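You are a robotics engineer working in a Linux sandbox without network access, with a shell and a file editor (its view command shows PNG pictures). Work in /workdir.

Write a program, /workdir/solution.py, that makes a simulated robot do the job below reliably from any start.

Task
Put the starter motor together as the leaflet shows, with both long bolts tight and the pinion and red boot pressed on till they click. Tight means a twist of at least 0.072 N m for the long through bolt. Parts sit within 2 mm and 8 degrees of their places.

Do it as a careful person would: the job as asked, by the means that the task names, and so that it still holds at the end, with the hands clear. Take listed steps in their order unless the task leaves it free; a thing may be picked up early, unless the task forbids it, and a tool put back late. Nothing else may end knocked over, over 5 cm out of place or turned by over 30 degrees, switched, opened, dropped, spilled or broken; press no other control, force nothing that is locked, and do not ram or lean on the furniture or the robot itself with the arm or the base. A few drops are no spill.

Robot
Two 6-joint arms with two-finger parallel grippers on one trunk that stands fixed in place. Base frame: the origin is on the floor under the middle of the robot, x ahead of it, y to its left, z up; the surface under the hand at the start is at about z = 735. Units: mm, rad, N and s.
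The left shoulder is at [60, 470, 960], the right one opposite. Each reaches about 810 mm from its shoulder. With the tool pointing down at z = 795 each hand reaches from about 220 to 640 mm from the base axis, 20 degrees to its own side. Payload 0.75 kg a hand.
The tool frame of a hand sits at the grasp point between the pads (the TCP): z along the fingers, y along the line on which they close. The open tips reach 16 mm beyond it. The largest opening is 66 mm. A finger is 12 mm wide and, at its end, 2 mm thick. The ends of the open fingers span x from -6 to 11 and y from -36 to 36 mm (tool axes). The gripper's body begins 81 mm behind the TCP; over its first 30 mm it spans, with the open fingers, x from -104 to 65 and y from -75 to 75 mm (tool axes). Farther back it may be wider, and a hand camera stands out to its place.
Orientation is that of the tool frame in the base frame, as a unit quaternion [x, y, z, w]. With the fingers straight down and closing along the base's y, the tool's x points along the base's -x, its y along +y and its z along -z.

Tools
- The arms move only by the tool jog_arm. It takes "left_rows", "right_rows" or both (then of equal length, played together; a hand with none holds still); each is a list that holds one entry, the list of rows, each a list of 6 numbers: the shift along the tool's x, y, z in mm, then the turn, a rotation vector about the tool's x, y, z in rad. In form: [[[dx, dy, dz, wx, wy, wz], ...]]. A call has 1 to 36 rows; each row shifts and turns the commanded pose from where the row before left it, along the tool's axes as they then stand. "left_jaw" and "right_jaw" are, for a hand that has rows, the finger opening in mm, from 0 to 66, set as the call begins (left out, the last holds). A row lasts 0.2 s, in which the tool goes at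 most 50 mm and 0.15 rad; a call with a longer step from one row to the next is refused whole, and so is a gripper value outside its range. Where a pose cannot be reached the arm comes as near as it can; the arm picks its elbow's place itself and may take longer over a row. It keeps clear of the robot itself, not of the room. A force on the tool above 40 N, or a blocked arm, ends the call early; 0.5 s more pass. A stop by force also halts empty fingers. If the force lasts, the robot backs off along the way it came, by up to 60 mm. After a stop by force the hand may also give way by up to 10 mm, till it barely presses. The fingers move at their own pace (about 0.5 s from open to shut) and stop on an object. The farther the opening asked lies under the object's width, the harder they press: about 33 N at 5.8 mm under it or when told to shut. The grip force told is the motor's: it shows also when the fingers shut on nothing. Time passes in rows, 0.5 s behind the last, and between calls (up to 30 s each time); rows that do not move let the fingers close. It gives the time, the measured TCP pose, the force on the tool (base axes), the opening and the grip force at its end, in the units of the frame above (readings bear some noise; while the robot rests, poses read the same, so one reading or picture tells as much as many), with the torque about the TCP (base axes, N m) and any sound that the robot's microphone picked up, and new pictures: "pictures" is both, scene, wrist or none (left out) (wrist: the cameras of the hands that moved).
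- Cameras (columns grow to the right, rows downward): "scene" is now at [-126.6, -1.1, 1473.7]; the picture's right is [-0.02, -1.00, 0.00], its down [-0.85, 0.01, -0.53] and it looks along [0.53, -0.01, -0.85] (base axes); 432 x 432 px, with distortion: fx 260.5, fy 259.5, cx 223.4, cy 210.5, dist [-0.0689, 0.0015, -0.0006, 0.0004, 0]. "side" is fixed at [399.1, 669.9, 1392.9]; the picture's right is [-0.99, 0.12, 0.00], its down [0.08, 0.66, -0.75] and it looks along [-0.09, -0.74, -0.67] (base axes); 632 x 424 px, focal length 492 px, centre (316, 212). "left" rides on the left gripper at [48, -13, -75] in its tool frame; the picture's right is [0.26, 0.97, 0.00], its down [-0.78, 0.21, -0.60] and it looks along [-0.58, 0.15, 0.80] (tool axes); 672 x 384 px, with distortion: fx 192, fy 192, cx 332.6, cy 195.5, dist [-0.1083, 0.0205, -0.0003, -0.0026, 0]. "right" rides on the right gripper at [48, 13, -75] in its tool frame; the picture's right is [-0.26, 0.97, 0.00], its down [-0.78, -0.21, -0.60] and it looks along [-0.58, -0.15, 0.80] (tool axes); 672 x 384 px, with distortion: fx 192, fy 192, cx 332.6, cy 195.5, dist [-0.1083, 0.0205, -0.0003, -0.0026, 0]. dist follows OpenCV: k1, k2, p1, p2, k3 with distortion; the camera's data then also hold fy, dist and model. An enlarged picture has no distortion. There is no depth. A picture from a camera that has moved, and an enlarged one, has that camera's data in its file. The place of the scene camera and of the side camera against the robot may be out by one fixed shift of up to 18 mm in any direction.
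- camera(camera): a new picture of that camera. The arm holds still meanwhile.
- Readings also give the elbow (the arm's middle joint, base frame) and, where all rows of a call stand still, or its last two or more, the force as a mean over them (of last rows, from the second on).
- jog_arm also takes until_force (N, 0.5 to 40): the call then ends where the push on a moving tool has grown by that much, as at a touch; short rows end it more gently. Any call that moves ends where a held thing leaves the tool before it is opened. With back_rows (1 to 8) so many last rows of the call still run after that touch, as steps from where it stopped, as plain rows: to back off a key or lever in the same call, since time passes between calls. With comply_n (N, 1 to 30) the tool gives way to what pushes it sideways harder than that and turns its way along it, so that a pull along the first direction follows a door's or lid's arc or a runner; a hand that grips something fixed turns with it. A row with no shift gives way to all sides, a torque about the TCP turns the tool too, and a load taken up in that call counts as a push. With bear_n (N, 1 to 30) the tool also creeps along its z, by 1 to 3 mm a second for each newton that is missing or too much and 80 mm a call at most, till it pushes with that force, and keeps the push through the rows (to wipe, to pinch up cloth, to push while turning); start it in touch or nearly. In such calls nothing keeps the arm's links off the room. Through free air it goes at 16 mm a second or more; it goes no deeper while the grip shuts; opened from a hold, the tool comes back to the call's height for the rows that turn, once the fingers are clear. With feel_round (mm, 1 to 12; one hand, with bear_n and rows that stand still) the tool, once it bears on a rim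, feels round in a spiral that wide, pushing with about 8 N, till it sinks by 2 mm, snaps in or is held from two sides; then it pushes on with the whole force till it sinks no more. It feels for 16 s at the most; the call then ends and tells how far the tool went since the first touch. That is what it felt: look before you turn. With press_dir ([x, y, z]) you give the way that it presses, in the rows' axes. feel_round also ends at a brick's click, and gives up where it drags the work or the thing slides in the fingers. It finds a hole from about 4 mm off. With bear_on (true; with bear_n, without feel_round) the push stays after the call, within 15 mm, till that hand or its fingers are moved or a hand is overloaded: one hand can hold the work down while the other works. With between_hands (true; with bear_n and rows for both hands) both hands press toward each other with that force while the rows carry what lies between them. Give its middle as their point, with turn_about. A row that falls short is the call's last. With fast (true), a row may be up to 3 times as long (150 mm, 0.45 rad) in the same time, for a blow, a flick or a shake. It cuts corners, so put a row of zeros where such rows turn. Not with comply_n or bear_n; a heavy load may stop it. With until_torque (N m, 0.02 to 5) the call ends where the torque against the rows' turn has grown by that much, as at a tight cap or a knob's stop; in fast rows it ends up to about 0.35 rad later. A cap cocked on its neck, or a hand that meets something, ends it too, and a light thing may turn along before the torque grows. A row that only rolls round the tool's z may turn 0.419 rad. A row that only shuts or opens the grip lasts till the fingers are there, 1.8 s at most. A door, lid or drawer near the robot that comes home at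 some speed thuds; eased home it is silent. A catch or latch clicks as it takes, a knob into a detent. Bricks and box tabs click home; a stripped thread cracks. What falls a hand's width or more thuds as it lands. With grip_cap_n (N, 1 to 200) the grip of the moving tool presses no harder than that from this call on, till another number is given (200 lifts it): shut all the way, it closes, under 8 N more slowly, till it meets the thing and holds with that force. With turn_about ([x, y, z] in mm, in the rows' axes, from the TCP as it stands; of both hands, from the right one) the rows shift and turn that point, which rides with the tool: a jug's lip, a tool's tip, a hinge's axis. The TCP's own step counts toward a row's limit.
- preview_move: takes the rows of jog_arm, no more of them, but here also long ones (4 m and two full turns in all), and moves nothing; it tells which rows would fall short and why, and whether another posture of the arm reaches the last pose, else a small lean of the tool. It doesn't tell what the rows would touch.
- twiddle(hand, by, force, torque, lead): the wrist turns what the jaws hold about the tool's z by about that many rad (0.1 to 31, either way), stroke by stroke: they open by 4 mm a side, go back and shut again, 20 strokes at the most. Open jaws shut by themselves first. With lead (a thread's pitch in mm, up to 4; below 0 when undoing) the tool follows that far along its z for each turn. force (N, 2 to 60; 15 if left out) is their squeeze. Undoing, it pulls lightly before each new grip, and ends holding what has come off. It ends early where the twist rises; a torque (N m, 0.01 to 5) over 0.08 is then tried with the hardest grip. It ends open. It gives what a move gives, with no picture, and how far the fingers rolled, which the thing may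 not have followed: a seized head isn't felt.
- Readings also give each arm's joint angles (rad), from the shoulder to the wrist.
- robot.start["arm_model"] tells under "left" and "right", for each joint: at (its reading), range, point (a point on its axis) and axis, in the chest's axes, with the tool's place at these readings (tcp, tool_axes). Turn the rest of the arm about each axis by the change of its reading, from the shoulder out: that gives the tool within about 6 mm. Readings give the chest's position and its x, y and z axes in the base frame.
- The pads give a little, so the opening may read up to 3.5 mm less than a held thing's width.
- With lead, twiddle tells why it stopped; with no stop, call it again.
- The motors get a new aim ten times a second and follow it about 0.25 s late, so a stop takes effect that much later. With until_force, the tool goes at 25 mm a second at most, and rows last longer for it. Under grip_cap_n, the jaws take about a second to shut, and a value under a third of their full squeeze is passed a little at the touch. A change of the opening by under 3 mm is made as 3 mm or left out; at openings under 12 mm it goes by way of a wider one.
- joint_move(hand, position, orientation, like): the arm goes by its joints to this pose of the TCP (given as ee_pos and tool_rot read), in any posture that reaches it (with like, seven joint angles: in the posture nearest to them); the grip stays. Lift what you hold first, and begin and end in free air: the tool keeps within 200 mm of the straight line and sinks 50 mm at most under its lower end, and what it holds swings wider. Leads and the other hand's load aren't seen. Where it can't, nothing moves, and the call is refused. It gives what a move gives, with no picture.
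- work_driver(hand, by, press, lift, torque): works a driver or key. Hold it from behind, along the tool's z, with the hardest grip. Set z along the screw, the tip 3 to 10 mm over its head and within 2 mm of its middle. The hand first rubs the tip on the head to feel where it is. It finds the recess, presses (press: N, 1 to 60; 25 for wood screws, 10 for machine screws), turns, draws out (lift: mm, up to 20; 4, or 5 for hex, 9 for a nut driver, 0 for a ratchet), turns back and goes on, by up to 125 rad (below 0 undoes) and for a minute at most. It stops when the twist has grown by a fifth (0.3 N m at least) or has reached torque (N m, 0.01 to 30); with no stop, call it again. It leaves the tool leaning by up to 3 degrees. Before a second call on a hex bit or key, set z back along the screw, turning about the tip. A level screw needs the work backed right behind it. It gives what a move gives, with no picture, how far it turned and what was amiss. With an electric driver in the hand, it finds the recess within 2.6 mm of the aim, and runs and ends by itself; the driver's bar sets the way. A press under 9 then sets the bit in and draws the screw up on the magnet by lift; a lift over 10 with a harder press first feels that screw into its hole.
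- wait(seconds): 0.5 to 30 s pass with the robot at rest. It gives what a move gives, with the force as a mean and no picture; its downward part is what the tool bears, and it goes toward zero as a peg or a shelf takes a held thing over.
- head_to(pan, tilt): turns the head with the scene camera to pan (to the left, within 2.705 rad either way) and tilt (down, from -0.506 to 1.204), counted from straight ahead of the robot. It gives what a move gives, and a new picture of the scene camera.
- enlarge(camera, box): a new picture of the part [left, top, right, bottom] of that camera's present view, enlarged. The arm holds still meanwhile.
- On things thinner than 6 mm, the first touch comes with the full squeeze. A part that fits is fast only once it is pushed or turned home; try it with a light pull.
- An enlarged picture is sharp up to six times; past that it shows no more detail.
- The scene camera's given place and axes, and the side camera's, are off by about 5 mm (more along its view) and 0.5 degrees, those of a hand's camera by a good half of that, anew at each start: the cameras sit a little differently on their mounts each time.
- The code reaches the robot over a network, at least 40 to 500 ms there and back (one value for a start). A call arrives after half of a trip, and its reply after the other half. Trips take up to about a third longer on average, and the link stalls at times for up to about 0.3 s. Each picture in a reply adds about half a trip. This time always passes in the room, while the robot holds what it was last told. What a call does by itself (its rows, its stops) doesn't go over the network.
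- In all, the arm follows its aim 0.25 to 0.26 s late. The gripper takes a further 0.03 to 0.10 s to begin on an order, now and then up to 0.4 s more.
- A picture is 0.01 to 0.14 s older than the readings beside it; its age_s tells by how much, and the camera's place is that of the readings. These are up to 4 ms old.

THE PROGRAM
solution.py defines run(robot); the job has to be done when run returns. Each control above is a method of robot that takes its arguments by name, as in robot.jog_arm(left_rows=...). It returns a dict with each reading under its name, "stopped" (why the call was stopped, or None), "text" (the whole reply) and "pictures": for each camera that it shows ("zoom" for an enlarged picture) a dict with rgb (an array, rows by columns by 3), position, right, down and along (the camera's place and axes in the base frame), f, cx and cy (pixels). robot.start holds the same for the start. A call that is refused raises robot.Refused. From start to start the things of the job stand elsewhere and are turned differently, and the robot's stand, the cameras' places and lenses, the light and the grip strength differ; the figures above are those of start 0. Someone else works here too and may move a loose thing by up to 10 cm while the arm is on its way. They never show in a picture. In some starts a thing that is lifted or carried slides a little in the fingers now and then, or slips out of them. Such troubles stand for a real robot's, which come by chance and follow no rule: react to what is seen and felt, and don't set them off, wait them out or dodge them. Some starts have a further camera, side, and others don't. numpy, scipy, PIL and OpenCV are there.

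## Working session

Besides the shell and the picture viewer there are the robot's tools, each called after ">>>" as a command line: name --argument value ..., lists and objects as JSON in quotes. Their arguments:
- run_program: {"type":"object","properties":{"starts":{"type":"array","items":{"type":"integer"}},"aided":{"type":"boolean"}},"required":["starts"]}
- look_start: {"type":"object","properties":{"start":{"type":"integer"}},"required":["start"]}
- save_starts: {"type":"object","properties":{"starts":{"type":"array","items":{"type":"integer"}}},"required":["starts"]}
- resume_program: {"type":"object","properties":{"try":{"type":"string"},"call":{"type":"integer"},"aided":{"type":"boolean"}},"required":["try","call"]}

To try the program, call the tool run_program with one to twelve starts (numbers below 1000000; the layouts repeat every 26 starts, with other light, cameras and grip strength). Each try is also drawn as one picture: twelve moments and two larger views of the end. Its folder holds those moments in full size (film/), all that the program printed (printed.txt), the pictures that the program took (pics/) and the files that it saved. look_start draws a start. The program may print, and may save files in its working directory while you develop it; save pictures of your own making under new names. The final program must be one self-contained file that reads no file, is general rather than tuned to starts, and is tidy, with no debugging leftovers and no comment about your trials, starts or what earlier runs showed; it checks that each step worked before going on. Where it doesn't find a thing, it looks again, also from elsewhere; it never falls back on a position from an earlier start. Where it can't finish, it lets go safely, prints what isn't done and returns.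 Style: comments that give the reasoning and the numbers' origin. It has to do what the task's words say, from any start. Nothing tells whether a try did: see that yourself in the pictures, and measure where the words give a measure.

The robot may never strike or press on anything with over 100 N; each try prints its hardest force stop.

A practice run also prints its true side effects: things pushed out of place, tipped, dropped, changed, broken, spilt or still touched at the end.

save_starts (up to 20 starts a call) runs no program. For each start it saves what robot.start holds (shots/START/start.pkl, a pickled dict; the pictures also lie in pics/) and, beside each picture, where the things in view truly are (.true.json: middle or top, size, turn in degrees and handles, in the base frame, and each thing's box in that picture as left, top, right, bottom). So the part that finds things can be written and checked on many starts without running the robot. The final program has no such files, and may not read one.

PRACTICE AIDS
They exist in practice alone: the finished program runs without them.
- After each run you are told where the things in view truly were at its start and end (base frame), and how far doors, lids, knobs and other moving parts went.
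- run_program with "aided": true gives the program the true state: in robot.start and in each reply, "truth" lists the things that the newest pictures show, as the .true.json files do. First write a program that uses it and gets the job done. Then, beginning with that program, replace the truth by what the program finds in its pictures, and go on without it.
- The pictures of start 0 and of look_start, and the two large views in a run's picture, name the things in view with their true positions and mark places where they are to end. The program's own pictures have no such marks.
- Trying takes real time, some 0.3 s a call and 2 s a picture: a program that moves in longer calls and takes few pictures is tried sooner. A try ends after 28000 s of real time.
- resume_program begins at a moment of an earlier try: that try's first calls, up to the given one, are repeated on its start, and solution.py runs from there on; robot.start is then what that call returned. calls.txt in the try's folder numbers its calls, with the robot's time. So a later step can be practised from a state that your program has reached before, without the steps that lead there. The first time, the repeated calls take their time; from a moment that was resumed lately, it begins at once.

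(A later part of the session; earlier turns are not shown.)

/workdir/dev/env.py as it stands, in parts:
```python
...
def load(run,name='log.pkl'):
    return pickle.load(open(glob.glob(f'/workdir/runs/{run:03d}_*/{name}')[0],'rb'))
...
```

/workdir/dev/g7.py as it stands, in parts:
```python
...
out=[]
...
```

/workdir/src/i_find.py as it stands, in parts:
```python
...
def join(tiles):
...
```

```bash
cd /workdir && cat src/m_fit.py
```

```text
# ---------------------------------------------------------------------------
# Putting a part into the motor
# ---------------------------------------------------------------------------

# A soft arm that presses down also slides away from its shoulder. So a part comes down a little short
# of its hole and slides in. For each try: by how much short, and how far to the side (mm).
TRIES = [(1.1, 0), (1.1, 0), (0.3, 0), (1.9, 0), (1.1, 0.6), (1.1, -0.6), (0, 0), (1.1, 0), (2.5, 0), (0.7, 0)]
AWKWARD = 24  # a plan that costs more than this is weighed against a detour
ROUND_THE_RING = (((0, 0, 0.8), 57.2, None),)
# The fingertips press on the gear beside the hub, and on the boot's top: their opening, and their
# height over the seat. Before they click, the pinion stands 0.7 mm proud and the boot 1.8 mm.
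PRESS_POINTS = {PINION: (13, 10.9), BOOT: (0, 19.8)}
# A push fit takes up to 45 N, and the joints' friction takes up some 7 N more.
# The robot's own force limit ends the last of these pushes.
PUSHES = 14, 21, 27, 32, 36, 46, 52, 58


def askew(kind, seated):
    """Ways in which a part may sit badly: cocked on one edge, a brush tipped out of its
    box, or a bolt that hangs in the cover with its foot beside the hole."""
    pivot, lift = (Z * 62, 0) if kind is BOLT else (kind.middle, kind.radius)
    tilts = np.array({BOLT: [5], BRUSH: [10, 28, 46]}.get(kind, [8])) * DEG
    return [seated @ pose(pivot + Z * lift * math.sin(tilt), rot(rot(Z * a * DEG) @ X * tilt)) @ pose(-pivot)
            for tilt in tilts for a in range(0, 360, 45)]


class Fitter(Handler):
    def guide(self, step):
        return next(p for p in self.fitted if p.kind is step.guide)

    def course(self, step, height):
        """The pose of a step's part at this height over its seat."""
        guide, seat = nearest_alike(step.guide, self.guide(step).in_motor, np.eye(4)), np.array(step.seat, float)
        # The guide's mouth may lie off its ideal place; armature and cover give way as the part goes down.
        mouth = (*seat[:2], ARMATURE.height if step.guide is ARMATURE else 0)
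        off = apply(guide, mouth) - mouth
        share = min(max(height, 0) / step.mouth, 1) if step.guide in (ARMATURE, COVER) else 1
        turn = heading(guide) if step.guide is HOLDER else 0
        return self.bracket.T @ pose(seat + off * [share, share, 0] + Z * height) @ spin(turn)

    def on_motor(self, T):
        return T is not None and np.linalg.norm((T - self.bracket.T)[:2, 3]) < 52

    def aim(self, T):
        """The tool pose that puts the held part at T, or at what counts as T, with the least turn."""
        return self.hold.tool_for(nearest_alike(self.hold.part.kind, T, self.hold.uncanted))

    def height(self, step):
        return apply(inv(self.bracket.T), self.hold.uncanted[:3, 3])[2] - step.seat[2]

    def wish(self, kind):
        """What a grasp has to allow at the seat of the next part of this kind: the arguments of `Planner.move`."""
        step = [s for s in STEPS if s.kind is kind][sum(p.kind is kind for p in self.fitted)]
        seat = up(step.release) @ self.bracket.T @ pose(step.seat)
        return look_alikes(kind, seat), step.clear + 9, step.most_lean, step.cant

    def shift(self, part, detour):
        note("detour", part.kind, cost=detour.cost, arm=detour.arm.side, lean=detour.grasp.lean)
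        self.pick(part, detour)
        self.put_down(detour.target)

    def move_aside(self, part, near):
        """Lay a part down near a place, ready for its own turn. Returns whether there was a way."""
        self.locate(part)
        detour = Planner(self.room, self.arms, part).detour(near, *self.wish(part.kind))
        if detour:
            self.shift(part, detour)
        return bool(detour)

    def draw_nearer(self, part):
        """Nip a part whichever way a hand can, and set it down a little nearer. Returns whether there was a way."""
        nip = not self.on_motor(part.T) and Planner(self.room, self.arms, part).nip()
        if not nip:
            return False
        arm, opening, T, end = nip
        note("nearer", part.kind, arm=arm.side, way=gap(T, end))
        self.use(arm)
        self.room.travel(arm, pose(standoff(T, part)) @ T, margin=12, jaw=opening)
        arm.go(T)
        arm.settle(T, Z * TIP, across=1, along=1, tries=5)
        arm.set_jaw(0, rows=6, grip_cap_n=SQUEEZE.get(part.kind, 200))
        # The robot ends the call if the part slips out; it is looked for afterwards in any case.
        with contextlib.suppress(Stopped):
            for P in (up(14) @ T, up(14) @ end, end):
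                arm.go(P)
        arm.set_jaw(opening, grip_cap_n=200)
        part.T = pose(apply(end @ inv(T), part.centre) - part.centre) @ part.T
        self.room.lift_clear(arm)
        return True

    def fetch(self, part):
        """Take the part in a grasp that will do for its seat. If need be, it is first laid down
        another way, a taller neighbour is moved out of the hand's way, or it is drawn nearer."""
        for _ in range(5):
            if not self.on_motor(part.T):
                self.locate(part)
            planner, wish = Planner(self.room, self.arms, part), self.wish(part.kind)
            plan = planner.move(part.T, *wish)
            detour = (not plan or plan.cost > AWKWARD) and planner.detour((part.centre + self.bracket.centre) / 2, *wish)
            if plan and not (detour and detour.cost + EXTRA_MOVE < plan.cost):
                note("plan", part.kind, cost=plan.cost, arm=plan.arm.side, lean=plan.grasp.lean)
                return self.pick(part, plan)
            if detour:
                self.shift(part, detour)
                continue
            ways = [(p, (p.centre - part.centre) * [1, 1, 0]) for p in self.room.parts
                    if p.in_motor is None and p.T is not None and p is not part]
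            ways.sort(key=lambda way: np.linalg.norm(way[1]) - way[0].kind.height)
            if not any(self.move_aside(p, p.centre + 150 * unit(way)) for p, way in ways[:2]
                       if np.linalg.norm(way) < 40 + p.kind.height + p.kind.radius) and not self.draw_nearer(part):
                break
        raise Trouble(f"there is no way to take hold of the {part.kind.name}")

    def look_again(self, step, height):
        """See both the held part and the place at this height that it has to pass."""
        self.check_hold()
        self.sight_motor(self.hold.arm, self.course(step, height)[:3, 3], self.guide(step))

    def insert(self, step):
        hold, arm = self.hold, self.hold.arm
        self.use(arm)
        hold.cant, above = hold.grasp.cant(step.cant), self.course(step, step.clear + 15)
        self.room.travel(arm, arm.within_reach(hold.tool_for(nearest_alike(step.kind, above, hold.target))), CARRY_MARGIN)
        self.look_again(step, step.mouth)
        T = self.aim(self.course(step, step.release))
        if not np.isfinite(arm.strain(T)) or leeway(self.room, T, arm.width, self.room.cloud()) < -2:
            raise Trouble(f"the {step.kind.name} sits badly in the fingers")
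        arm.go(self.aim(self.course(step, step.clear + 4)))
        if step.cant:
            return self.hover(step)
        outward, level = unit((hold.T[:3, 3] - arm.shoulder) * [1, 1, 0]), step.mouth
        for short, aside in TRIES:
            shift = pose(aside * np.cross(Z, outward) - short * outward)
            arm.go(self.aim(shift @ self.course(step, level + 4.5)))
            self.look_again(step, level)
            arm.settle(self.aim(shift @ self.course(step, level + 3)), hold.in_tool[:3, 3], across=0.5, along=1.3, tries=5)
            note("settled", step.kind, off=gap(shift @ self.course(step, level + 3), hold.T)[:3])
            level = self.lower(step, shift @ self.course(step, level))
            if 1.5 < level < step.inside and step.kind is not BOOT:
                # Caught on a rim, it may have swung in the fingers instead of going down.
                self.check_hold()
                level = self.height(step)
                if angle_between(hold.T[:3, 2], Z) > 8 * DEG:
                    raise Trouble(f"the {step.kind.name} has tipped in the fingers")
            if level < step.inside:
                return
            if step.mouth + 0.6 < level < step.mouth + 4 and np.linalg.norm(hold.felt) < 2:
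                hold.lies_lower(level - step.mouth - 0.2)
                level = self.height(step)
        raise Trouble(f"the {step.kind.name} does not go in")

    def lower(self, step, first):
        """Go down by way of the pose `first`, in short moves that keep the push under 8 N,
        until the part goes no farther. Returns the height reached."""
        arm = self.hold.arm
        way = arm.line(self.aim(first))
        while True:
            height = self.height(step)
            arm.follow(way + arm.line(self.aim(self.course(step, max(height - 6.5, -3))), *way[-1:]), free=False)
            way = []
            note("lower", step.kind, h=self.height(step), off=gap(self.course(step, self.height(step)), self.hold.T)[:2], F=arm.force)
            if self.height(step) > height - 0.8 or self.height(step) < 1:
                return self.height(step)
            if step.kind is BOLT and 14 < self.height(step) < step.mouth - 5:
                # It is through the cover's ear, and its foot has still to find the bracket's.
                arm.go(self.aim(self.course(step, 8)))
                self.look_again(step, 0)
                arm.settle(self.aim(self.course(step, 6)), self.hold.in_tool[:3, 3], across=0.8, along=2.5, tries=4)

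    def hover(self, step):
        """A finger inside the ring cannot pass the spigot: the ring is let go just above it."""
        hold, arm = self.hold, self.hold.arm
        for height in (step.mouth + 30, step.mouth + 7):
            arm.go(self.aim(self.course(step, height)))
            self.look_again(step, step.mouth)
        spigot = apply(self.bracket.T, BRACKET.cloud)
        for height in np.arange(step.mouth + 0.5, step.mouth + 7, 0.5):
            T = self.aim(self.course(step, height))
            if self.room.clearance(T, fingers(arm.width), spigot) > 1.5:
                break
        arm.settle(T, apply(hold.in_tool, hold.grasp.point), across=0.4, along=0.7, tries=10)
        note("settled", step.kind, off=gap(self.course(step, height), hold.uncanted)[:3], h=height)

    def centre_ring(self, step, ring):
        """A ring that hangs on the spigot lies off centre, and by 3 mm off its outer side dips below the
        flange. One finger scoops that side up and in; then both close round the ring to just its width."""
        seat, cloud = self.course(step, 0), self.room.cloud([ring])
        off = (ring.centre - seat[:3, 3]) * [1, 1, 0]
        way, beyond = unit(off), np.clip(np.linalg.norm(off) - 2, 0, 4)
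        across = np.cross(Z, way)

        def scoop(T):
            """T, shifted toward the ring and tipped about its far fingertip."""
            far_tip = T[:3, 3] + TIP * T[:3, 2] - 33 * way
            return pose(far_tip + beyond * way, rot(across * beyond / 66)) @ pose(-far_tip) @ T

        choices = [(arm.strain(seat @ g.T) + 25 * ((seat @ g.T)[:3, 1] @ across) ** 2 + g.lean / 5, arm, g)
                   for g in grasps(RING, ROUND_THE_RING) if g.lean <= 36 for arm in self.arms]
        for cost, arm, grasp in sorted(choices, key=lambda choice: choice[0]):
            T = seat @ grasp.T
            if np.isfinite(cost) and all(leeway(self.room, up(1) @ P, 66, cloud) >= 0 for P in (T, scoop(T))):
                break
        else:
            raise Trouble("there is no way to get at the seal ring")
        self.use(arm)
        self.room.travel(arm, up(100) @ T, jaw=66)
        for height in (20, 9):
            self.sight_motor(arm, ring.centre)
            T = self.course(step, 0) @ grasp.T
            arm.go(up(height) @ scoop(T))
        if beyond > 0.5:
            arm.settle(scoop(T), Z * TIP, across=0.7, along=0.6, tries=8)
            arm.go(pose(Z * 0.5 - 2.5 * way) @ T, pace=2, free=False)
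        arm.settle(T, Z * TIP, across=0.6, along=0.5, tries=8)
        note("centre", RING, off=gap(T, arm.tool), lean=grasp.lean, cost=cost, ring=off)
        for opening in (grasp.width, 66):
            # The robot ends the call when the ring drops away from the fingers.
            with contextlib.suppress(Stopped):
                arm.set_jaw(opening)
        self.room.lift_clear(arm)

    def touch_top(self, step, part):
        """Set an arm's fingertips on a part that has to be pressed, and return the arm."""
        opening, level = PRESS_POINTS[step.kind]
        cloud, top = self.room.cloud([part]), pose(self.course(step, level)[:3, 3])
        # The hand leans a little, so that it is the tips' lower corner that bears, 1 mm off the axis.
        leans = [(tilt, pose(axes=hand_axes(yaw * DEG, tilt * DEG)) @ pose((-TIP_MIDDLE - 4 * np.sign(tilt), 0, -TIP)))
                 for yaw in range(0, 360, 15) for tilt in range(-37, 40, 5) if abs(tilt) > 2]
        choices = [(arm.strain(top @ T) + (tilt / 8) ** 2, arm, T) for tilt, T in leans for arm in self.arms]
        for cost, arm, T in sorted(choices, key=lambda choice: choice[0]):
            if np.isfinite(cost) and leeway(self.room, up(-2) @ top @ T, opening, cloud) > 1:
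                break
        else:
            raise Trouble(f"there is no way to get at the {step.kind.name}")
        note("plan", step.kind, cost=cost, arm=arm.side, lean=math.acos(-T[2, 2]) / DEG)
        self.use(arm)
        self.room.travel(arm, up(14) @ top @ T, margin=12, jaw=opening)
        for height in (6, 2):
            self.sight_motor(arm, top[:3, 3], self.guide(step))
            top = pose(self.course(step, level)[:3, 3])
            arm.go(up(height) @ top @ T)
        arm.settle(up(2) @ top @ T, Z * TIP, across=0.6, along=1, tries=8)
        for _ in range(4):
            height = arm.tool[2, 3]
            arm.go(up(height - 4 - (top @ T)[2, 3]) @ top @ T, free=False)
            note("touch", step.kind, off=gap(top @ T, arm.tool), F=arm.force)
            if arm.tool[2, 3] > height - 1:
                break
        return arm

    @property
    def clicks(self):
        return sum(arm.clicks for arm in self.arms)

    def press_home(self, step, part, clicks):
        """Press harder and harder until more than so many clicks have been heard."""
        if self.clicks == clicks:
            arm = self.touch_top(step, part)
            for push in PUSHES:
                with contextlib.suppress(Stopped):
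                    arm.bear(push, 6)
                note("press", step.kind, push=push, F=arm.force, z=arm.tool[2, 3])
                if self.clicks > clicks:
                    break
            arm.bear(0)
            self.room.lift_clear(arm)
        if self.clicks == clicks:
            raise Trouble(f"the {step.kind.name} does not click")
        if not self.inspect(step, part):
            raise Trouble(f"the {step.kind.name} is not in its place")

    def inspect(self, step, part):
        """Whether a part has gone home; a second look, from elsewhere, has the last word.
        If it has not, it keeps the pose in which it is seen, or None."""
        kind, left = step.kind, part.T
        for yaw in (0, 60):
            part.T = nearest_alike(kind, self.course(step, 0), left)
            top = apply(part.T, Z * kind.height)
            near = [arm for arm in self.arms if not yaw and kind is not BOLT and np.linalg.norm(arm.tool[:3, 3] - top) < 70]
            arm = near[0] if near else self.look_at(top, 45, yaw, apply(part.T, Z * 4) if kind is BOLT else None)
            self.sight_motor(arm, part.centre)
            part.T = seated = nearest_alike(kind, self.course(step, 0), left)
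            view, others = arm.look(self.frame(part, seated, 9)), self.surroundings(part)
            # If its guide holds it sideways, its place in the picture tells its height.
            home = fit_edges(kind.solids, seated, [view], [0.4, 0.4, 2, 0.015, 0.015, 0.05], others, 8)
            guesses = [left] + askew(kind, seated) + [up(h) @ seated for h in (0, step.inside, step.mouth)]
            free = match(kind.solids, guesses, view, 4 + 0.3 * kind.radius, [3, 3, 2, 0.06, 0.06, 0.06], others, 4, 5.5)
            off, free_off = gap(seated, home.T), gap(seated, free.T)
            note("inspect", kind, view, home, off=off, free=free_off, free_share=free.share)
            elsewhere = np.abs(free_off[:3]).max() > 2 or np.linalg.norm(free_off[3:]) > 5 * DEG
            astray = off[2] > (3.5 if kind in PRESS_POINTS else 1.8) or math.hypot(*off[:2]) > 2.3
            if home.share > SEEN - 0.03 and not astray and not (elsewhere and free.share > home.share + 0.08):
                found = inv(self.bracket.T) @ home.T
                part.T, part.in_motor = home.T, pose([*found[:2, 3], step.seat[2]]) @ spin(heading(found))
                return True
        # Once round the armature, the ring can be nowhere else.
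        part.T = free.T if free.share > SEEN - 0.08 * (kind is RING) else None
        return False
```

```bash
cd /workdir && cat src/n_job.py src/z_run.py; cat dev/helpers.py dev/t7.py dev/t8.py dev/build.sh
```

```text
# ---------------------------------------------------------------------------
# Turning the bolts with the fingers
# ---------------------------------------------------------------------------

EAR_TOP = 75.0  # the height of the cover's ears, on which the bolts' heads come down
BOLT_SEAT = EAR_TOP - 69.8  # the height of a bolt's foot then
HEAD_ROOM = 16  # the opening with which the fingers pass round a head, clear of the cover's boss
OVER_HEAD = 7  # the rise that takes the fingertips off a head
LEAD = 0.8 / (2 * math.pi)  # of an M5 thread, mm per rad
WOUND_BACK = -2.8  # rad; the wrist rolls by 3.05 either way


class Stroke(NamedTuple):
    off_axis: float  # how far from the wrist's axis the head is held
    height: float  # of the fingertips over the ear
    angle: float
    pace: float  # rad a row
    push: float  # N; without it the motor turns along with the bolt


# The fingertips end 1.5 mm behind the wrist's axis. A head that is held near that axis can be spun a
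# long way; one that may slip is held farther in, and turned by less than the cross in it repeats.
SPIN = Stroke(1.2, 1.3, -2 * WOUND_BACK, 0.3, 14)
NUDGE = Stroke(2.5, 0.6, 1.05, 0.05, 20)
WRING = Stroke(3, 0.6, 0.72, 0.01, 26)
# The wrist's torque reading is too coarse for a bolt this small, so the twist is told from the turn:
# fingers that squeeze with 33 N slip at about 0.09 N m, and a seated bolt gains 0.076 N m a rad.
# While they slip slowly, it creeps on by some 5 degrees a stroke.
TIGHT, SLIP_PER_N, TWIST_PER_RAD = 0.072, 0.09 / 33, 0.076


def cross_angle(view, T):
    """How the cross in the head of a bolt at T is turned, within a quarter turn. The eight edges
    on which its slots meet the cone tell the turn; the two circles of the head's top pin its middle."""
    inner, outer = np.array([0.68, 0.68, 71.9]), np.array([2.79, 0.68, 74])
    slots = [rot(Z * k * 90 * DEG) * [1, mirror, 1] for k in range(4) for mirror in (-1, 1)]
    spokes = np.array([rot(Z * k * math.pi / 16) @ X for k in range(32)])
    points = np.vstack([np.linspace(inner, outer, 21)[1::2] @ R.T for R in slots] + [r * spokes + 74 * Z for r in (2.86, 3.63)])
    tangents = np.vstack([[unit(R @ (outer - inner))] * 10 for R in slots] + [np.cross(Z, spokes)] * 2)
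    return max(np.arange(0, 90, 1.5) * DEG,
               key=lambda angle: best_shift(view, *edge_pixels(view, T @ spin(angle), points, tangents), 16, 1, 1.0)[1])


class Seat:
    """A hand's place over a bolt: the tool's axes, and where the hand has come to know the ear."""

    def __init__(self, bolt, arm, axes, ear):
        self.bolt, self.arm, self.axes, self.ear, self.squeeze = bolt, arm, axes, ear, 0


class Bolter(Fitter):
    def ear(self, bolt):
        return self.bracket.T @ pose((*bolt.in_motor[:2, 3], EAR_TOP))

    def sight_ear(self, bolt, views, level=None):
        """Where a bolt's ear is, from the motor's top alone. One view tells
        its height poorly, so that is then given as `level`."""
        top, ear = [p for p in self.fitted if p.kind in (COVER, BOLT)], self.ear(bolt)
        solids = [Placed(solid, inv(ear) @ p.T) for p in top for solid in p.kind.solids]
        ear[2, 3] = level or ear[2, 3]
        fit = fit_edges(solids, ear, views, [2, 2, 0.1 if level else 2, 0.01, 0.01, 0.02], self.room.bodies(top, ear[:3, 3]), 8)
        self.place_motor(fit.T @ inv(self.ear(bolt)) @ self.bracket.T)
        note("ear", BOLT, views[-1], z=bolt.in_motor[2, 3], top=fit.share, change=gap(ear, fit.T))
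        return fit.T[:3, 3]

    def track(self, seat):
        """Each grip drags the motor by a millimetre or two."""
        view = self.sight_motor(seat.arm, self.ear(seat.bolt)[:3, 3])
        seat.ear[:2] = self.sight_ear(seat.bolt, [view], seat.ear[2])[:2]

    def reach_over(self, bolt):
        """Bring the arm that stands upright most easily over a bolt, and wind its wrist back;
        on the way it sees the ear from three sides."""
        place = self.ear(bolt)[:3, 3]
        spots = [(arm, tilt, hand_axes(math.atan2(*(place - arm.shoulder)[1::-1]), tilt * DEG))
                 for arm in self.arms for tilt in range(0, 10, 2)]
        arm, _, axes = min(spots, key=lambda s: min(s[0].strain(pose(place, s[2]) @ up(-TIP)), 1e3) + 10 * s[1])
        self.use(arm)
        self.room.travel(arm, arm.within_reach(up(36) @ pose(place, axes) @ up(-TIP)), jaw=HEAD_ROOM)
        self.sight_motor(arm, place)
        arm.go(arm.within_reach(up(15) @ pose(self.ear(bolt)[:3, 3], axes) @ up(-TIP)))
        views = []
        for angle in (1.4, -0.7, WOUND_BACK):
            arm.roll(angle - arm.rolled)
            views.append(arm.look(ball(self.ear(bolt)[:3, 3], 36)))
        seat = Seat(bolt, arm, axes, self.sight_ear(bolt, views))
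        self.track(seat)
        return seat

    def take_head(self, seat, stroke):
        # While the head stands high, the fingertips keep away from the cover, whose rim they could catch.
        arm, height = seat.arm, max(stroke.height, seat.bolt.in_motor[2, 3] - BOLT_SEAT - 0.6)
        for _ in range(6):
            T = pose(seat.ear, seat.axes)
            T = T @ spin(heading(inv(T) @ arm.tool)) @ pose((-stroke.off_axis, 0, -TIP - height))
            if np.linalg.norm((T - arm.tool)[:2, 3]) > 3:
                # Level with the head, they would push it along.
                way = arm.line(up(T[2, 3] + OVER_HEAD - arm.tool[2, 3]) @ arm.tool)
                arm.follow(way + arm.line(up(OVER_HEAD) @ T, way[-1]))
            arm.settle(T, Z * TIP, across=0.6, along=0.45, tries=12)
            arm.set_jaw(0, rows=1, grip_cap_n=200)
            note("nip", BOLT, miss=apply(inv(T), apply(arm.tool, Z * TIP)) - Z * TIP, width=arm.width, h=seat.ear[2])
            # The head reads 7.3 to 8.2 mm: a wider grip is on the ear, a narrower one on the head's bevel.
            seat.ear[2] += 0.5 * (arm.width > 9.5) - 0.3 * (arm.width < 7.2)
            if 7 < arm.width <= 9.5:
                seat.squeeze = arm.squeeze
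                return
            arm.set_jaw(HEAD_ROOM, rows=1)
            arm.go(up(2) @ T)
            self.track(seat)
        raise Trouble("the fingers miss the bolt's head")

    def turn(self, seat, stroke):
        """One stroke with a fresh grip. Returns how far the fingers turned before they left the head."""
        arm, bolt = seat.arm, seat.bolt
        self.take_head(seat, stroke)
        arm.bear(stroke.push, 2)
        start = arm.rolled
        with contextlib.suppress(Stopped):
            arm.roll(stroke.angle, stroke.pace)
        rolled = arm.rolled - start
        bolt.in_motor[2, 3] = max(bolt.in_motor[2, 3] - rolled * LEAD, BOLT_SEAT)
        note("stroke", BOLT, twist=stroke.pace, ended=arm.reply["stopped"], turned=rolled, F=arm.force, width=arm.width, y=bolt.in_motor[1, 3])
        arm.bear(0, 2)
        arm.set_jaw(HEAD_ROOM, rows=1)
        # Short strokes go on from where the last one ended, so that they drag the motor round, not away.
        if arm.rolled + max(stroke.angle, NUDGE.angle) > -WOUND_BACK:
            arm.go(up(OVER_HEAD) @ arm.tool)
            arm.roll(WOUND_BACK - arm.rolled)
        self.track(seat)
        return rolled

    def run_down(self, seat):
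        """Spin a bolt down to a tenth of a millimetre above its seat, going by the thread's lead."""
        for _ in range(14):
            left = (seat.bolt.in_motor[2, 3] - BOLT_SEAT - 0.1) / LEAD
            if left < NUDGE.angle:
                return
            self.turn(seat, SPIN._replace(angle=left / math.ceil(left / SPIN.angle)))
        raise Trouble("a bolt cannot be spun")

    def draw_on(self, bolt):
        seat = self.reach_over(bolt)
        self.run_down(seat)
        self.room.lift_clear(seat.arm)

    def head_angle(self, seat):
        """How a bolt is turned in the motor, within a quarter turn."""
        T = pose(seat.bolt.T[:3, 3]) @ spin(heading(self.bracket.T))
        view = seat.arm.look(ball(apply(T, Z * BOLT.height), 8))
        head = match(BOLT.solids, [T], view, 1.5, [1, 1, 0.3, 0.002, 0.002, 0.002], self.surroundings(seat.bolt), start=4)
        angle = cross_angle(view, head.T)
        note("head", BOLT, view, head, angle=angle / DEG, change=gap(T, head.T))
        return angle

    def make_tight(self, bolt):
        """Turn a bolt till the fingers slip on it, and wring it on from there to well over the mark.
        A poor grip slips early, so the bolt has to resist four grips in a row, and all but stand in the last."""
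        seat = self.reach_over(bolt)
        self.run_down(seat)
        angle = self.head_angle(seat)
        for _ in range(30):
            stroke = WRING if bolt.crept else NUDGE
            rolled, before, angle = self.turn(seat, stroke), angle, self.head_angle(seat)
            turned = wrap(before - angle - NUDGE.angle / 2, 90 * DEG) + NUDGE.angle / 2
            if rolled > stroke.angle / 2:
                bolt.crept = [] if turned > 0.7 * rolled else bolt.crept + [turned]
            twist = 0.9 * SLIP_PER_N * seat.squeeze + TWIST_PER_RAD * sum(bolt.crept[1:])
            note("turned", BOLT, by=turned / DEG, twist=twist)
            # Weak fingers gain little by more strokes, and have to make do with a smaller margin.
            margin = 1.4 if len(bolt.crept) < 10 else 1.15
            if len(bolt.crept) >= 4 and turned < 12 * DEG and twist >= margin * TIGHT:
                return self.room.lift_clear(seat.arm)
        raise Trouble("a bolt does not get tight")


# ---------------------------------------------------------------------------
# The whole job
# ---------------------------------------------------------------------------

PATIENCE = 900  # s after which no further attempt at one step is begun
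EASY_STRETCH = 570  # mm from shoulder to wrist; beyond it an upright hand comes to rest 2 mm off in height


class Job(Bolter):
    @property
    def clock(self):
        return max(arm.reply["clock"] for arm in self.arms)

    def stretch(self, T):
        """How far an arm has to stretch to turn the farther bolt of a motor at T."""
        wrists = apply(T, [(0, y, EAR_TOP + HAND_LENGTH - TIP) for y in (-EAR, EAR)])
        return max(min(np.linalg.norm(wrist - arm.shoulder) for arm in self.arms) for wrist in wrists)

    def set_bracket(self):
        """A bracket that stands too far off for that is set up to 40 mm nearer."""
        bracket = self.bracket
        if bracket.in_motor is not None and self.stretch(bracket.T) < EASY_STRETCH:
            return
        bracket.in_motor = None
        self.locate(bracket)
        if self.home is None:
            self.home, cloud = upright(bracket.T), self.room.cloud([bracket])[:, :2]
            spots = [pose(rot(Z * a * DEG) @ X * d) @ self.home for a in range(120, 241, 15) for d in (10, 20, 30, 40)]
            # Hands work within some 85 mm of the motor's axis.
            spot = min(spots, key=lambda T: self.stretch(T) + max(85 - np.linalg.norm(cloud - T[:2, 3], axis=1).min(), 0))
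            plan = Planner(self.room, self.arms, bracket).move(bracket.T, [spot])
            if plan:
                note("plan", BRACKET, cost=plan.cost, arm=plan.arm.side, lean=plan.grasp.lean)
                self.pick(bracket, plan)
                self.put_down(spot)
                self.locate(bracket)
        bracket.T, bracket.in_motor = upright(bracket.T), np.eye(4)

    def fit_part(self, step, part):
        for _ in range(4):
            if not self.hold and self.on_motor(part.T):
                if self.inspect(step, part):
                    return
                if part.kind is RING and part.T is not None:
                    self.centre_ring(step, part)
                    continue
            try:
                if not self.hold:
                    self.fetch(part)
            except Missing:
                # It may be in the motor after all: the next attempt looks there first.
                part.T = self.course(step, 0) if part.T is None else part.T
                raise
            self.insert(step)
            self.let_go()
        raise Trouble(f"the {step.kind.name} does not sit in its place")

    def recover(self, trouble, put_back):
        """After a mishap: take the hands up out of the parts, and see what is still held."""
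        hold = self.hold
        if hold:
            hold.arm.set_jaw(0)
            if not hold.grasp.holds(hold.arm.width):
                hold.part.T = hold.T if hold.part is not self.bracket and self.on_motor(hold.T) else None
                hold.arm.hold = None
        for arm in self.arms:
            if arm.tool[2, 3] < BOARD_Z + 150:
                if not arm.hold:
                    arm.set_jaw(min(arm.width + 8, 66), grip_cap_n=200)
                self.room.lift_clear(arm)
        if isinstance(trouble, Lost):
            self.find_motor()
        # Only a grasp that was chosen for a seat in the motor is of further use.
        if self.hold and (put_back or hold.part is self.bracket or not self.on_motor(hold.target)):
            T = hold.source
            if hold.part is not self.bracket and self.on_motor(T):
                T = pose(Planner(self.room, self.arms, hold.part).free_spots(T[:3, 3])[0]) @ spin(heading(T))
            try:
                self.put_down(T)
            except Trouble:
                self.let_go()

    def persist(self, action, *arguments):
        """Do it, and after a mishap do it again; at every second one, what is held is put back and taken anew."""
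        last, began = None, self.clock
        for attempt in range(7):
            if self.clock > began + PATIENCE:
                break
            try:
                if last:
                    self.recover(last, attempt % 2 == 0)
                return action(*arguments)
            except Trouble as trouble:
                print(f"Setback: {trouble}.")
                note("trouble", None, why=str(trouble))
                last = trouble
        raise last

    def tighten(self):
        """The first bolt is only run down at first, so that the cover is drawn on evenly.
        Since one bolt may ease the other, the second is tried again at the end."""
        first, second = (p for p in self.fitted if p.kind is BOLT)
        # The bolts have lined the cover up.
        for part in (self.guide(STEPS[9]), first, second):
            x, y, z = part.in_motor[:3, 3]
            part.in_motor = pose((0, round(y / EAR) * EAR, z))
        self.persist(self.draw_on, first)
        for bolt in (second, first, second):
            self.persist(self.make_tight, bolt)

    def carry_out(self, step):
        loose = [p for p in self.room.parts if p.kind is step.kind and p.in_motor is None]
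        part, clicks = min(loose, key=lambda p: np.inf if p.T is None else -p.centre[1]), self.clicks
        self.persist(self.fit_part, step, part)
        if step.kind in PRESS_POINTS:
            self.persist(self.press_home, step, part, clicks)

    def tasks(self):
        """The job in the leaflet's order: (what is done, how)."""
        yield "finding the parts", self.get_ready
        yield "setting the end bracket", functools.partial(self.persist, self.set_bracket)
        for step in STEPS:
            if step.kind is PINION:
                yield "tightening the bolts", self.tighten
            yield f"fitting the {step.kind.name}", functools.partial(self.carry_out, step)

    def stand_back(self):
        """Put down what is still held, and take both hands away."""
        for action in (lambda: self.recover(None, True), lambda: self.use(None)):
            try:
                action()
            except Trouble as trouble:
                print(f"The hands may not be clear: {trouble}.")


def run(robot):
    job = Job(robot)
    tasks = list(job.tasks())
    for index, (_, action) in enumerate(tasks):
        try:
            action()
        except (Trouble, robot.Refused) as trouble:
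            print(f"Stopped, since {trouble}. Not done: {', '.join(what for what, _ in tasks[index:])}.")
            break
    else:
        print("The starter motor is put together.")
    job.stand_back()


# ---- dev helpers
import pickle, time, traceback, copy
np.set_printoptions(precision=2,suppress=True,linewidth=170)
LOG=[]
def slim(r): return {k:v for k,v in r.items() if k not in('pictures','text','truth')}
def pack(pic): return {**pic,'rgb':cv2.imencode('.png',pic['rgb'])[1]}
def save(robot,name='log.pkl',**kw):
    pickle.dump(dict(start=dict(robot.start),log=LOG,**kw),open(name,'wb'))
KINDS={'bracket':BRACKET,'bearing':BEARING,'holder':HOLDER,'brush':BRUSH,'armature':ARMATURE,'ring':RING,'housing':HOUSING,'shim':SHIM,'cover':COVER,'bolt':BOLT,'pinion':PINION,'boot':BOOT}
def truth_parts(truth):
    out=[]
    for t in truth:
        k=KINDS.get(t['name'].split()[-1])
        if k:
            p=Part(k); p.T=pose(t['centre'])@spin((t['yaw']+90)*DEG)@pose(-k.middle); p.truth=t
            if k is BRACKET: p.T=pose([*t['centre'][:2],745])@spin((t['yaw']+90)*DEG)
            out.append(p)
    return out
def odd(t): return [l for l in t.split('\n') if not l.startswith(('left','right','clock','chest','head','stops so far'))]
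ROBOT=[None]; EVENTS=[]
class Recorder:
    def __init__(s,robot): s._r=robot; s.start=robot.start; s.Refused=robot.Refused; s.n=0; s.clock=0; s.limit=1800; ROBOT[0]=s
    def __getattr__(s,name):
        f=getattr(s._r,name)
        def call(**k):
            if s.n>s.limit: raise RuntimeError('call limit')
            r=f(**k); s.n+=1; s.clock=r.get('clock',s.clock)
            if name not in('enlarge','camera','head_to'):
                kk={a:b for a,b in k.items() if 'rows' not in a}
                LOG.append(dict(tag='call',name=name,n=s.n,args=kk,text=r['text'] if name!='jog_arm' or r['stopped'] or 'bear_n' in k or odd(r['text']) else None,reply=slim(r)))
            else:
                s.pic=list(r['pictures'].values())[0]
                try:
                    tr=r.get('truth') or []; tr=tr['things'] if isinstance(tr,dict) else tr
                    if tr: LOG.append(dict(tag='truth',n=s.n,things=[(t['name'].split()[-1],t.get('centre'),t.get('yaw'),t.get('tilt')) for t in tr if t['name'].split()[-1] in KINDS]))
                except Exception: pass
                if k.get('camera')=='scene': LOG.append(dict(tag='tile',n=s.n,pic=pack(s.pic)))
            return r
        return call
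def note(what,kind=None,view=None,fit=None,**kw):
    r=ROBOT[0]; e=dict(tag='note',what=what,kind=kind and kind.name,n=r.n,t=r.clock,**kw)
    if 'solids' in e: e['solids']=[(p.kind.name,p.in_motor) for p in JOB[0].fitted]
    if view is not None:
        if not hasattr(view,'packed'): view.packed=dict(rgb=cv2.imencode('.jpg',view.rgb,[cv2.IMWRITE_JPEG_QUALITY,97,cv2.IMWRITE_JPEG_SAMPLING_FACTOR,cv2.IMWRITE_JPEG_SAMPLING_FACTOR_444])[1],f=view.f[0],fy=view.f[1],cx=view.centre[0],cy=view.centre[1],dist=view.dist)
        e.update(pic=view.packed,cam=view.T,tool=view.tool,w=getattr(view,'width_',None),hand=np.array([h.corners for h in view.near[0][0]][0]))
        j=JOB[0]; e['world']=[(p.kind.name,p.T) for p in j.room.parts if p.T is not None]; e['board']=j.room.board
        e['held']=j.hold and (j.hold.part.kind.name,j.hold.T)
    if fit is not None: e.update(T=fit.T,share=fit.share,length=fit.length)
    if view is None and JOB[0]: e['state']=dump_state(JOB[0])
    LOG.append(e)
JOB=[None]

def dump_state(j):
    A=[dict(errors=a.errors.copy(),mount=a.mount,drift=a.drift.copy(),aim=a.aim,aim_known=a.aim_known,q=a.q,clicks=a.clicks,read=a.read,width=a.width,force=a.force) for a in j.arms]
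    h=j.hold
    return dict(arms=A,parts=[{k:(list(v) if isinstance(v,list) else copy.deepcopy(v)) for k,v in vars(p).items() if k not in('kind','mishaps')} for p in j.room.parts],board=j.room.board,walls=[w.corners for w in j.room.walls[1:]],clutter=j.room.clutter,home=j.home,
        scene=j.scene and (j.scene.T,j.scene.f,j.scene.centre,j.scene.dist,j.scene.rgb.shape),
        hold=h and dict(arm=j.arms.index(h.arm),part=j.room.parts.index(h.part),grasp=tuple(h.grasp),rest={k:v for k,v in vars(h).items() if k not in('arm','part','grasp')}))
def resume_job(robot,run,call):
    """robot: the live one; returns (Recorder, Job) in the state logged at that call"""
    d=pickle.load(open('/workdir/runs/%s/log.pkl'%run,'rb')); now=robot.start
    robot=Recorder(robot); robot.start=d['start']; robot.n=call; job=JOB[0]=Job(robot)
    S=[e['state'] for e in d['log'] if 'state' in e and e['n']==call]
    if not S:
        for a in job.arms: a.take(now); a.lose_aim()
        return robot,job
    S=S[-1]
    for a,s in zip(job.arms,S['arms']): vars(a).update(s)
    for p,s in zip(job.room.parts,S['parts']): vars(p).update(s)
    job.room.board=S['board']; job.room.walls+= [Hull(c,False) for c in S['walls']]; job.room.clutter=S['clutter']; job.home=S.get('home')
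    T,f,c,dist,shape=S['scene']; job.scene=View(dict(rgb=np.zeros(shape,np.uint8),f=f[0],fy=f[1],cx=c[0],cy=c[1],dist=dist),T)
    if S['hold']:
        h=S['hold']; H=job.arms[h['arm']].hold=Hold.__new__(Hold); vars(H).update(h['rest'],arm=job.arms[h['arm']],part=job.room.parts[h['part']],grasp=Grasp(*h['grasp']))
    return robot,job
def go_on(robot,job,first=0):
    try:
        for i,(what,action) in list(enumerate(job.tasks()))[first:]:
            note('begin',None,task=i); action(); save(robot)
        note('end'); print('DONE')
    except Trouble as e: print('GAVE UP',what,e)
    except Exception as e: print(traceback.format_exc()[-500:])
    try: job.stand_back()
    except Exception as e: print(traceback.format_exc()[-300:])
    save(robot); print('cpu %.0f'%time.process_time())
def run(robot):
    robot=Recorder(robot); job=JOB[0]=Job(robot); go_on(robot,job)
def undo(job,bolt):
    """dev: how far past its seat the bolt was"""
    seat=job.reach_over(bolt); arm=seat.arm; note('undo0',BOLT,y=bolt.in_motor[1,3]); total=0
    arm.go(up(3)@arm.tool); arm.roll(2.7-arm.rolled); job.track(seat); a0=job.head_angle(seat)
    for k in range(5):
        job.take_head(seat,Stroke(2.5,0.9,0,0,0)); arm.bear(16,2); rows=[]
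        for i in range(7):
            with contextlib.suppress(Stopped): arm.roll(-0.1,0.034)
            z=arm.read[:3,2]; rows.append((arm.rolled,gap(arm.read,arm.aim)[3:]@z,np.dot(arm.reply[arm.side+'_wrist_torque'],z)))
        note('undo',BOLT,rows=np.array(rows),y=bolt.in_motor[1,3])
        arm.bear(0,2); arm.set_jaw(HEAD_ROOM,rows=1); job.track(seat)
        a1=job.head_angle(seat); total+=wrap(a1-a0-20*DEG,90*DEG)+20*DEG; a0=a1
        if total>125*DEG: break
    bolt.crept=[]; job.room.lift_clear(arm)
def run(robot):
    robot=Recorder(robot); job=JOB[0]=Job(robot); plain=job.tighten
    def tighten():
        plain(); save(robot)
        if job.clock<1900:
            first,second=(p for p in job.fitted if p.kind is BOLT)
            bolt=first if int(robot.start['left_ee_pos'][0]*10)%2 else second
            try: undo(job,bolt)
            except Trouble as e: print('undo',e); job.recover(e,False)
            bolt.crept=[]; job.persist(job.make_tight,bolt)
    job.tighten=tighten
    go_on(robot,job)
#!/bin/bash
# build.sh [test file]  : solution.py = src parts (+ dev helpers + test); without a test file: the clean program
cd /workdir
if [ -z "$1" ]; then cat src/[a-z]_*.py | grep -vE '^\s*note\(' > solution.py; python3 dev/lint.py solution.py full
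else cat src/[a-y]_*.py dev/helpers.py "$1" > solution.py; python3 dev/lint.py solution.py; fi
python3 -m py_compile solution.py && rm -rf __pycache__
```

```bash
cd /workdir && cp -r src bak/src_11 && ls runs | tail -14 && cat > dev/h1.py <<'EOF'
import pickle,sys,glob,numpy as np
np.set_printoptions(precision=1,suppress=True,linewidth=200)
for f in sorted(glob.glob('/workdir/runs/%s_start*/log.pkl'%sys.argv[1])):
    d=pickle.load(open(f,'rb')); out=[]
    calls={e['n']:e for e in d['log'] if e['tag']=='call'}
    for kind in ('pinion','boot'):
        p0=None
        for e in d['log']:
            if e['tag']!='note' or e['kind']!=kind: continue
            if e['what']=='plan': side=e['arm']; out.append('\n  %s %s lean %.0f c%.0f:'%(kind,side[0],e['lean'],e['cost'])) if 'state' in e and not e['state']['hold'] and e['state']['parts'][12 if kind=='pinion' else 13]['in_motor'] is not None else None; p0=None; B=e['state']['parts'][0]['T']
            if e['what']=='touch': out.append('t%s'%e['off'][:3]); p0=np.array(calls[e['n']]['reply'][side+'_ee_pos'])
            if e['what']=='press' and p0 is not None: out.append('P%d%s'%(e['push'],np.array(calls[e['n']]['reply'][side+'_ee_pos'])-p0))
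    print(f.split('/')[3],'yaw %.0f'%np.degrees(np.arctan2(B[1,0],B[0,0])),B[:2,3],' '.join(out).replace('  ',' '))
EOF
python3 dev/h1.py 063; cat dev/g7.py; cat dev/smoke.py
```

```text
062_start119
062_start120
063_start130
063_start131
063_start132
063_start134
063_start135
063_start136
063_start140
063_start141
063_start142
063_start144
063_start145
063_start146
063_start130 yaw 6 [372.8 -20.1] 
 pinion r lean 8 c1: t[-0.3 -0.1 2.5] P14[-0.9 -1.5 -2.6] P21[-0.7 -2.1 -3.3] 
 boot r lean 17 c5: t[0.4 0.6 1.4] t[ 0.4 -0.3 0.7] P14[-0.4 -0.3 -0.8] P21[-0.3 -0.1 -1.8]
063_start131 yaw -16 [ 338.  -211.4] 
 pinion r lean 3 c0: t[ 0.4 -0.1 -0.2] t[ 1.3 0.7 -0.6] P14[-0.1 -0.2 -0.2] P21[-0.3 -1.3 -0.6] 
 boot r lean 12 c3: t[1.8 2.1 0.9] P14[ 0.4 -0.1 -0.4] P21[ 0.2 0. -0.4] P27[-0.2 -0.8 -1.4]
063_start132 yaw -9 [360.7 -17.3] 
 pinion r lean 8 c2: t[1. 1. 0.3] t[0.6 0.9 0.4] P14[-0.1 -0.3 -0.1] P21[-0.4 -0.4 -0.4] P27[-0.5 -0.7 -1.4] 
 boot l lean 17 c5: t[ 1.3 -0.6 1.2] t[ 1.6 -1.  0.8] P14[-0.7 0.2 -0.2] P21[-2.  0.5 -0.6] P27[-1.9 1.2 -0.8] P32[-2.  1.3 -0.8] P36[-1.9 1.4 -0.9] P46[-2.2 2.1 -0.6] P52[-2.3 2.6 -0.6] P58[-2.8 2.9 -0.5] 
 boot l lean 17 c5: t[ 0.1 -0.4 0.4] t[-0. -0.8 0.2] P14[-1.6 -0.1 -0.4] P21[-2.4 0.4 -1.1] P27[-2.5 0.6 -1.2] P32[-2.5 0.7 -1.2] P36[-2.5 1.3 -1.4] P46[-2.6 1.8 -1.2] P52[-2.8 2.3 -0.8] P58[-3.5 3.1 -1. ] 
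 boot r lean 12 c3: t[0.1 0.4 0.8] P14[-0.1 -0.1 -0.4] P21[-0.3 -0.5 -1.6]
063_start134 yaw -97 [328.4 -67.3] 
 pinion r lean 3 c0: t[0.8 0.7 3.3] P14[-0.1 -0.4 -0.5] P21[-0.2 -0.7 -0.7] P27[-0.2 -0.8 -0.8] P32[ 0.1 -0.9 -1.5] 
 boot l lean 17 c7: t[ 1.1 -0.9 0.6] t[ 2. -1.3 0.8] P14[ 1.1 0.8 -1. ] P21[ 1.  1.3 -1. ] P27[ 0.9 1.5 -1.4] P32[ 0.3 1. -1.6]
063_start135 yaw 15 [ 402.  -104.4] 
 pinion r lean 3 c0: t[ 1.2 1. -0.2] t[ 1.1 1.3 -0.2] P14[-0.2 -0.2 -0.2] P21[-0.5 -0.9 -1.2] 
 boot r lean 17 c5: t[0.3 1.5 6.3] P14[-0.7 0.6 -0.3] P21[-4.3 2.6 -1.3] P27[-7.7 4.3 -2.6] P32[-20.6 -7.3 -35.3] P36[-20.8 -8.2 -36.6] P46[-22.8 -9.8 -35.5] P52[-23.1 -9.4 -36.2] P58[-23.3 -9.3 -36.2] 
 boot r lean 17 c5: t[-0.5 0.2 -1.8] t[-0.8 -0.2 -4.5] t[-0.5 0.8 -7.8] t[-0.2 1.2 -8.3] P14[-0.8 -0.3 -2.5] P21[-0.8 0.4 -3.8] P27[-0.7 0.5 -5.2] P32[-0.5 1.4 -7.6] P36[-0.4 1.5 -9.3] P46[ -0.2  2.3 -12. ] P52[ 0.1  2.6 -13.8] P58[ -0.9  1.4 -20.9] 
 boot r lean 17 c5: t[-0.6 0. -0.5] t[-0.6 -0.2 -3.4] t[-0.1 0.8 -5.6] t[-0.1 0.3 -7. ] P14[-0.1 0.3 -0.8] P21[-3.6 -2.1 -9.1] P27[ -3.7 -1.5 -11.5] P32[ -5.3 -2.5 -16.9] P36[ -5.2 -2. -17.5] P46[ -5.4 -1.6 -17.3] P52[ -5.5 -1.5 -17.3] P58[ -5.4 -1.3 -17.4] 
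 boot r lean 17 c5: t[ 0.2 -0. -2.8] t[-0.3 0.8 -7.3] t[ 0.4  1. -10. ] t[ 1.  1.7 -12.5] P14[-0.1 0.1 -0.3] P21[-0.2 0.1 -0.9] P27[-0.5 1.1 -3.1] P32[-0.7 2. -5.6] P36[-1.2 3.1 -8.2] P46[ -1.6  4.1 -11.2] P52[ -2.3  5.7 -12.6] P58[ -4.9  4. -16.9] 
 boot r lean 17 c5: t[ 0.9 2.5 -0.4] t[-0.3 1.6 -2.8] t[-1.8 -0.4 -5.6] t[-0.  0.1 -7.2] P14[-2.2 -0.7 -3.4] P21[-2.9 -0.3 -5.1] P27[-4.3 0.2 -8.2] P32[ -8.3 -3.3 -18.1] P36[-10.6 -3.6 -22.6] P46[-11.1 -5.4 -22.2] P52[-11.3 -5.6 -22.4] P58[-11.3 -5.5 -22.4] 
 boot r lean 17 c5: t[ 0.6 0.2 -1.2] t[-0.1 -0.3 -5.2] t[ 0.6 0.3 -7.7] t[ 0.6  0.5 -11.1] P14[-1.1 0. -1.9] P21[-2.  0.8 -3.5] P27[-2.4 1.2 -5.4] P32[-3.2 2. -7.7] P36[ -4.  2.8 -10. ] P46[ -5.3  3.8 -13.3] P52[ -5.8  5.9 -14.2] P58[ -8.8  3.5 -18.6] 
 boot r lean 17 c5: t[-1.  0.2 0.1] t[-0.2 -0.4 -2.4] t[-0.4 0.3 -6. ] t[ 0.4 0.6 -9.7] P14[-0.9 0.2 -0.7] P21[-3.5 0.1 -4.5] P27[ -7.  0.2 -10.3] P32[-10.3 -1. -15.5] P36[-12.7 -1.9 -20. ] P46[-13.  -2.6 -19.7] P52[-12.9 -2.8 -19.7] P58[-12.8 -3.3 -19.8]
063_start136 yaw -1 [413.3  46.9] 
 pinion l lean 8 c1: t[ 0.5 -1.1 0.7] P14[-0.5 0. -0.8] P21[-1.5 0.6 -0.9] P27[-1.3 0.9 -1.9] 
 boot l lean 12 c3: t[ 1.3 -2.5 0.8] t[ 1.3 -3.  0.4] P14[-0.2 0. -0.4] P21[-1.1 -1. -1.4] P27[-1.6 -1.6 -2. ] P32[ -9.6  6.9 -25.7] P36[ -9.9  6.8 -26.2] P46[ -9.4  6.6 -25.6] P52[-10.5  7.2 -25.6] P58[-14.2  9.2 -29.3] 
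 boot l lean 17 c5: t[ 1.9 -1.9 0.5] P14[-0.8 0.5 -0.5] P21[-2.  0.1 -1.2] P27[-2.  0.1 -1.3] P32[-2.  0.1 -1.4] P36[-2.1 0.2 -1.4] P46[-2.4 -0.1 -0.5] P52[-4.2 0.6 -3.1]
063_start140 yaw -1 [413.3  46.9] 
063_start141 yaw -17 [355.4 101.7] 
 pinion l lean 3 c0: t[ 0.5 -1.5 0.6] P14[-0.2 0.1 -0.4] P21[-0.3 0.7 -0.9] P27[-0.2 1.1 -1.7] 
 boot l lean 12 c4: t[ 0.9 -1.6 0.8] P14[-0.1 0. -0.4] P21[ 0.3 1. -1.6]
063_start142 yaw -39 [382.1   8.3] 
 pinion l lean 13 c3: t[-0.1 -0.3 -0. ] t[ 0.8 -0.9 0. ] P14[-0.1 -0.2 -0.4] P21[-0.2 -0.3 -0.4] P27[-0.5 0.4 -1.2] 
 boot l lean 17 c7: t[ 0.7 -0.5 1.1] P14[-0.1 -0.2 -0.5] P21[-0.1 0.3 -1.6]
063_start144 yaw -18 [404.  -63.9] 
 pinion r lean 3 c0: t[0.3 0.6 2.9] P14[-0.9 -0.6 -0.7] P21[-1. -0.9 -0.9] P27[-1. -1. -0.8] P32[-0.9 -0.7 -0.9] P36[-0.8 -1. -1.2] 
 boot r lean 12 c3: 
 boot r lean 17 c5: t[0.6 0.9 1.2] P14[-0.6 -0.1 -0.5] P21[-1.4 -0.2 -0.8] P27[-0.6 -1. -1.4]
063_start145 yaw -18 [404.  -63.9] 
063_start146 yaw -14 [321.6  78.7] 
 pinion l lean 3 c0: t[ 0.1 -0.4 -0.1] t[ 1. -1.3 -0.5] P14[-0.1 0.1 -0.2] P21[-0.3 0.4 -0.4] P27[-0.7 0.8 -1.3]
"""survey candidates with truth labels; run start..."""
src=open('/workdir/dev/f4.py').read(); exec(src[:src.rindex("if __name__")])
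out=[]
for run,s in [tuple(map(int,a.split(':'))) for a in sys.argv[1:]]:
    d=pickle.load(open('/workdir/runs/%03d_start%d/log.pkl'%(run,s),'rb')); j=job_at(run,s,100)
    T=[e for e in d['log'] if e['tag']=='tile']; first=[e for k,e in enumerate(T) if e['n']==T[0]['n']+k]
    truth=[e for e in d['log'] if e['tag']=='truth' and e['n']<=first[-1]['n']]
    things={(t[0],tuple(t[1])) for e in truth for t in e['things']}
    sv=Survey(join([View(unpack(e['pic']),j.scene.T) for e in first])); room=j.room
    for p in room.parts: p.T=None
    txt=[]
    for part in sorted(room.parts,key=lambda p:SEARCH_ORDER.index(p.kind)):
        c=sv.candidates(part.kind,room); nm=part.kind.name.split()[-1]; row=[]
        for score,share,P in c:
            m=apply(P,part.kind.middle); ok=any(n==nm and np.linalg.norm(m-q)<26 for n,q in things)
            out.append((run,s,nm,score,share,ok,m)); row.append((score,ok))
        good=[r[0] for r in row if r[1]]; bad=[r[0] for r in row if not r[1]]
        txt.append('%s %.2f/%.2f'%(nm[:4],max(good,default=-1),max(bad,default=0)))
        if c and c[0][0]>0.03: part.T=c[0][2]; sv.take(part.body,2)
    print(s,' '.join(txt),flush=True)
import pickle,runpy,os
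os.makedirs('/tmp/smoke',exist_ok=True); os.chdir('/tmp/smoke')
class Done(BaseException): pass
class R:
    Refused=RuntimeError; start=pickle.load(open('/workdir/shots/0/start.pkl','rb'))
    def __getattr__(s,n):
        def f(**k): raise Done(n)
        return f
try: runpy.run_path('/workdir/solution.py')['run'](R())
except Done as e: print('smoke ok, first call',e)
```

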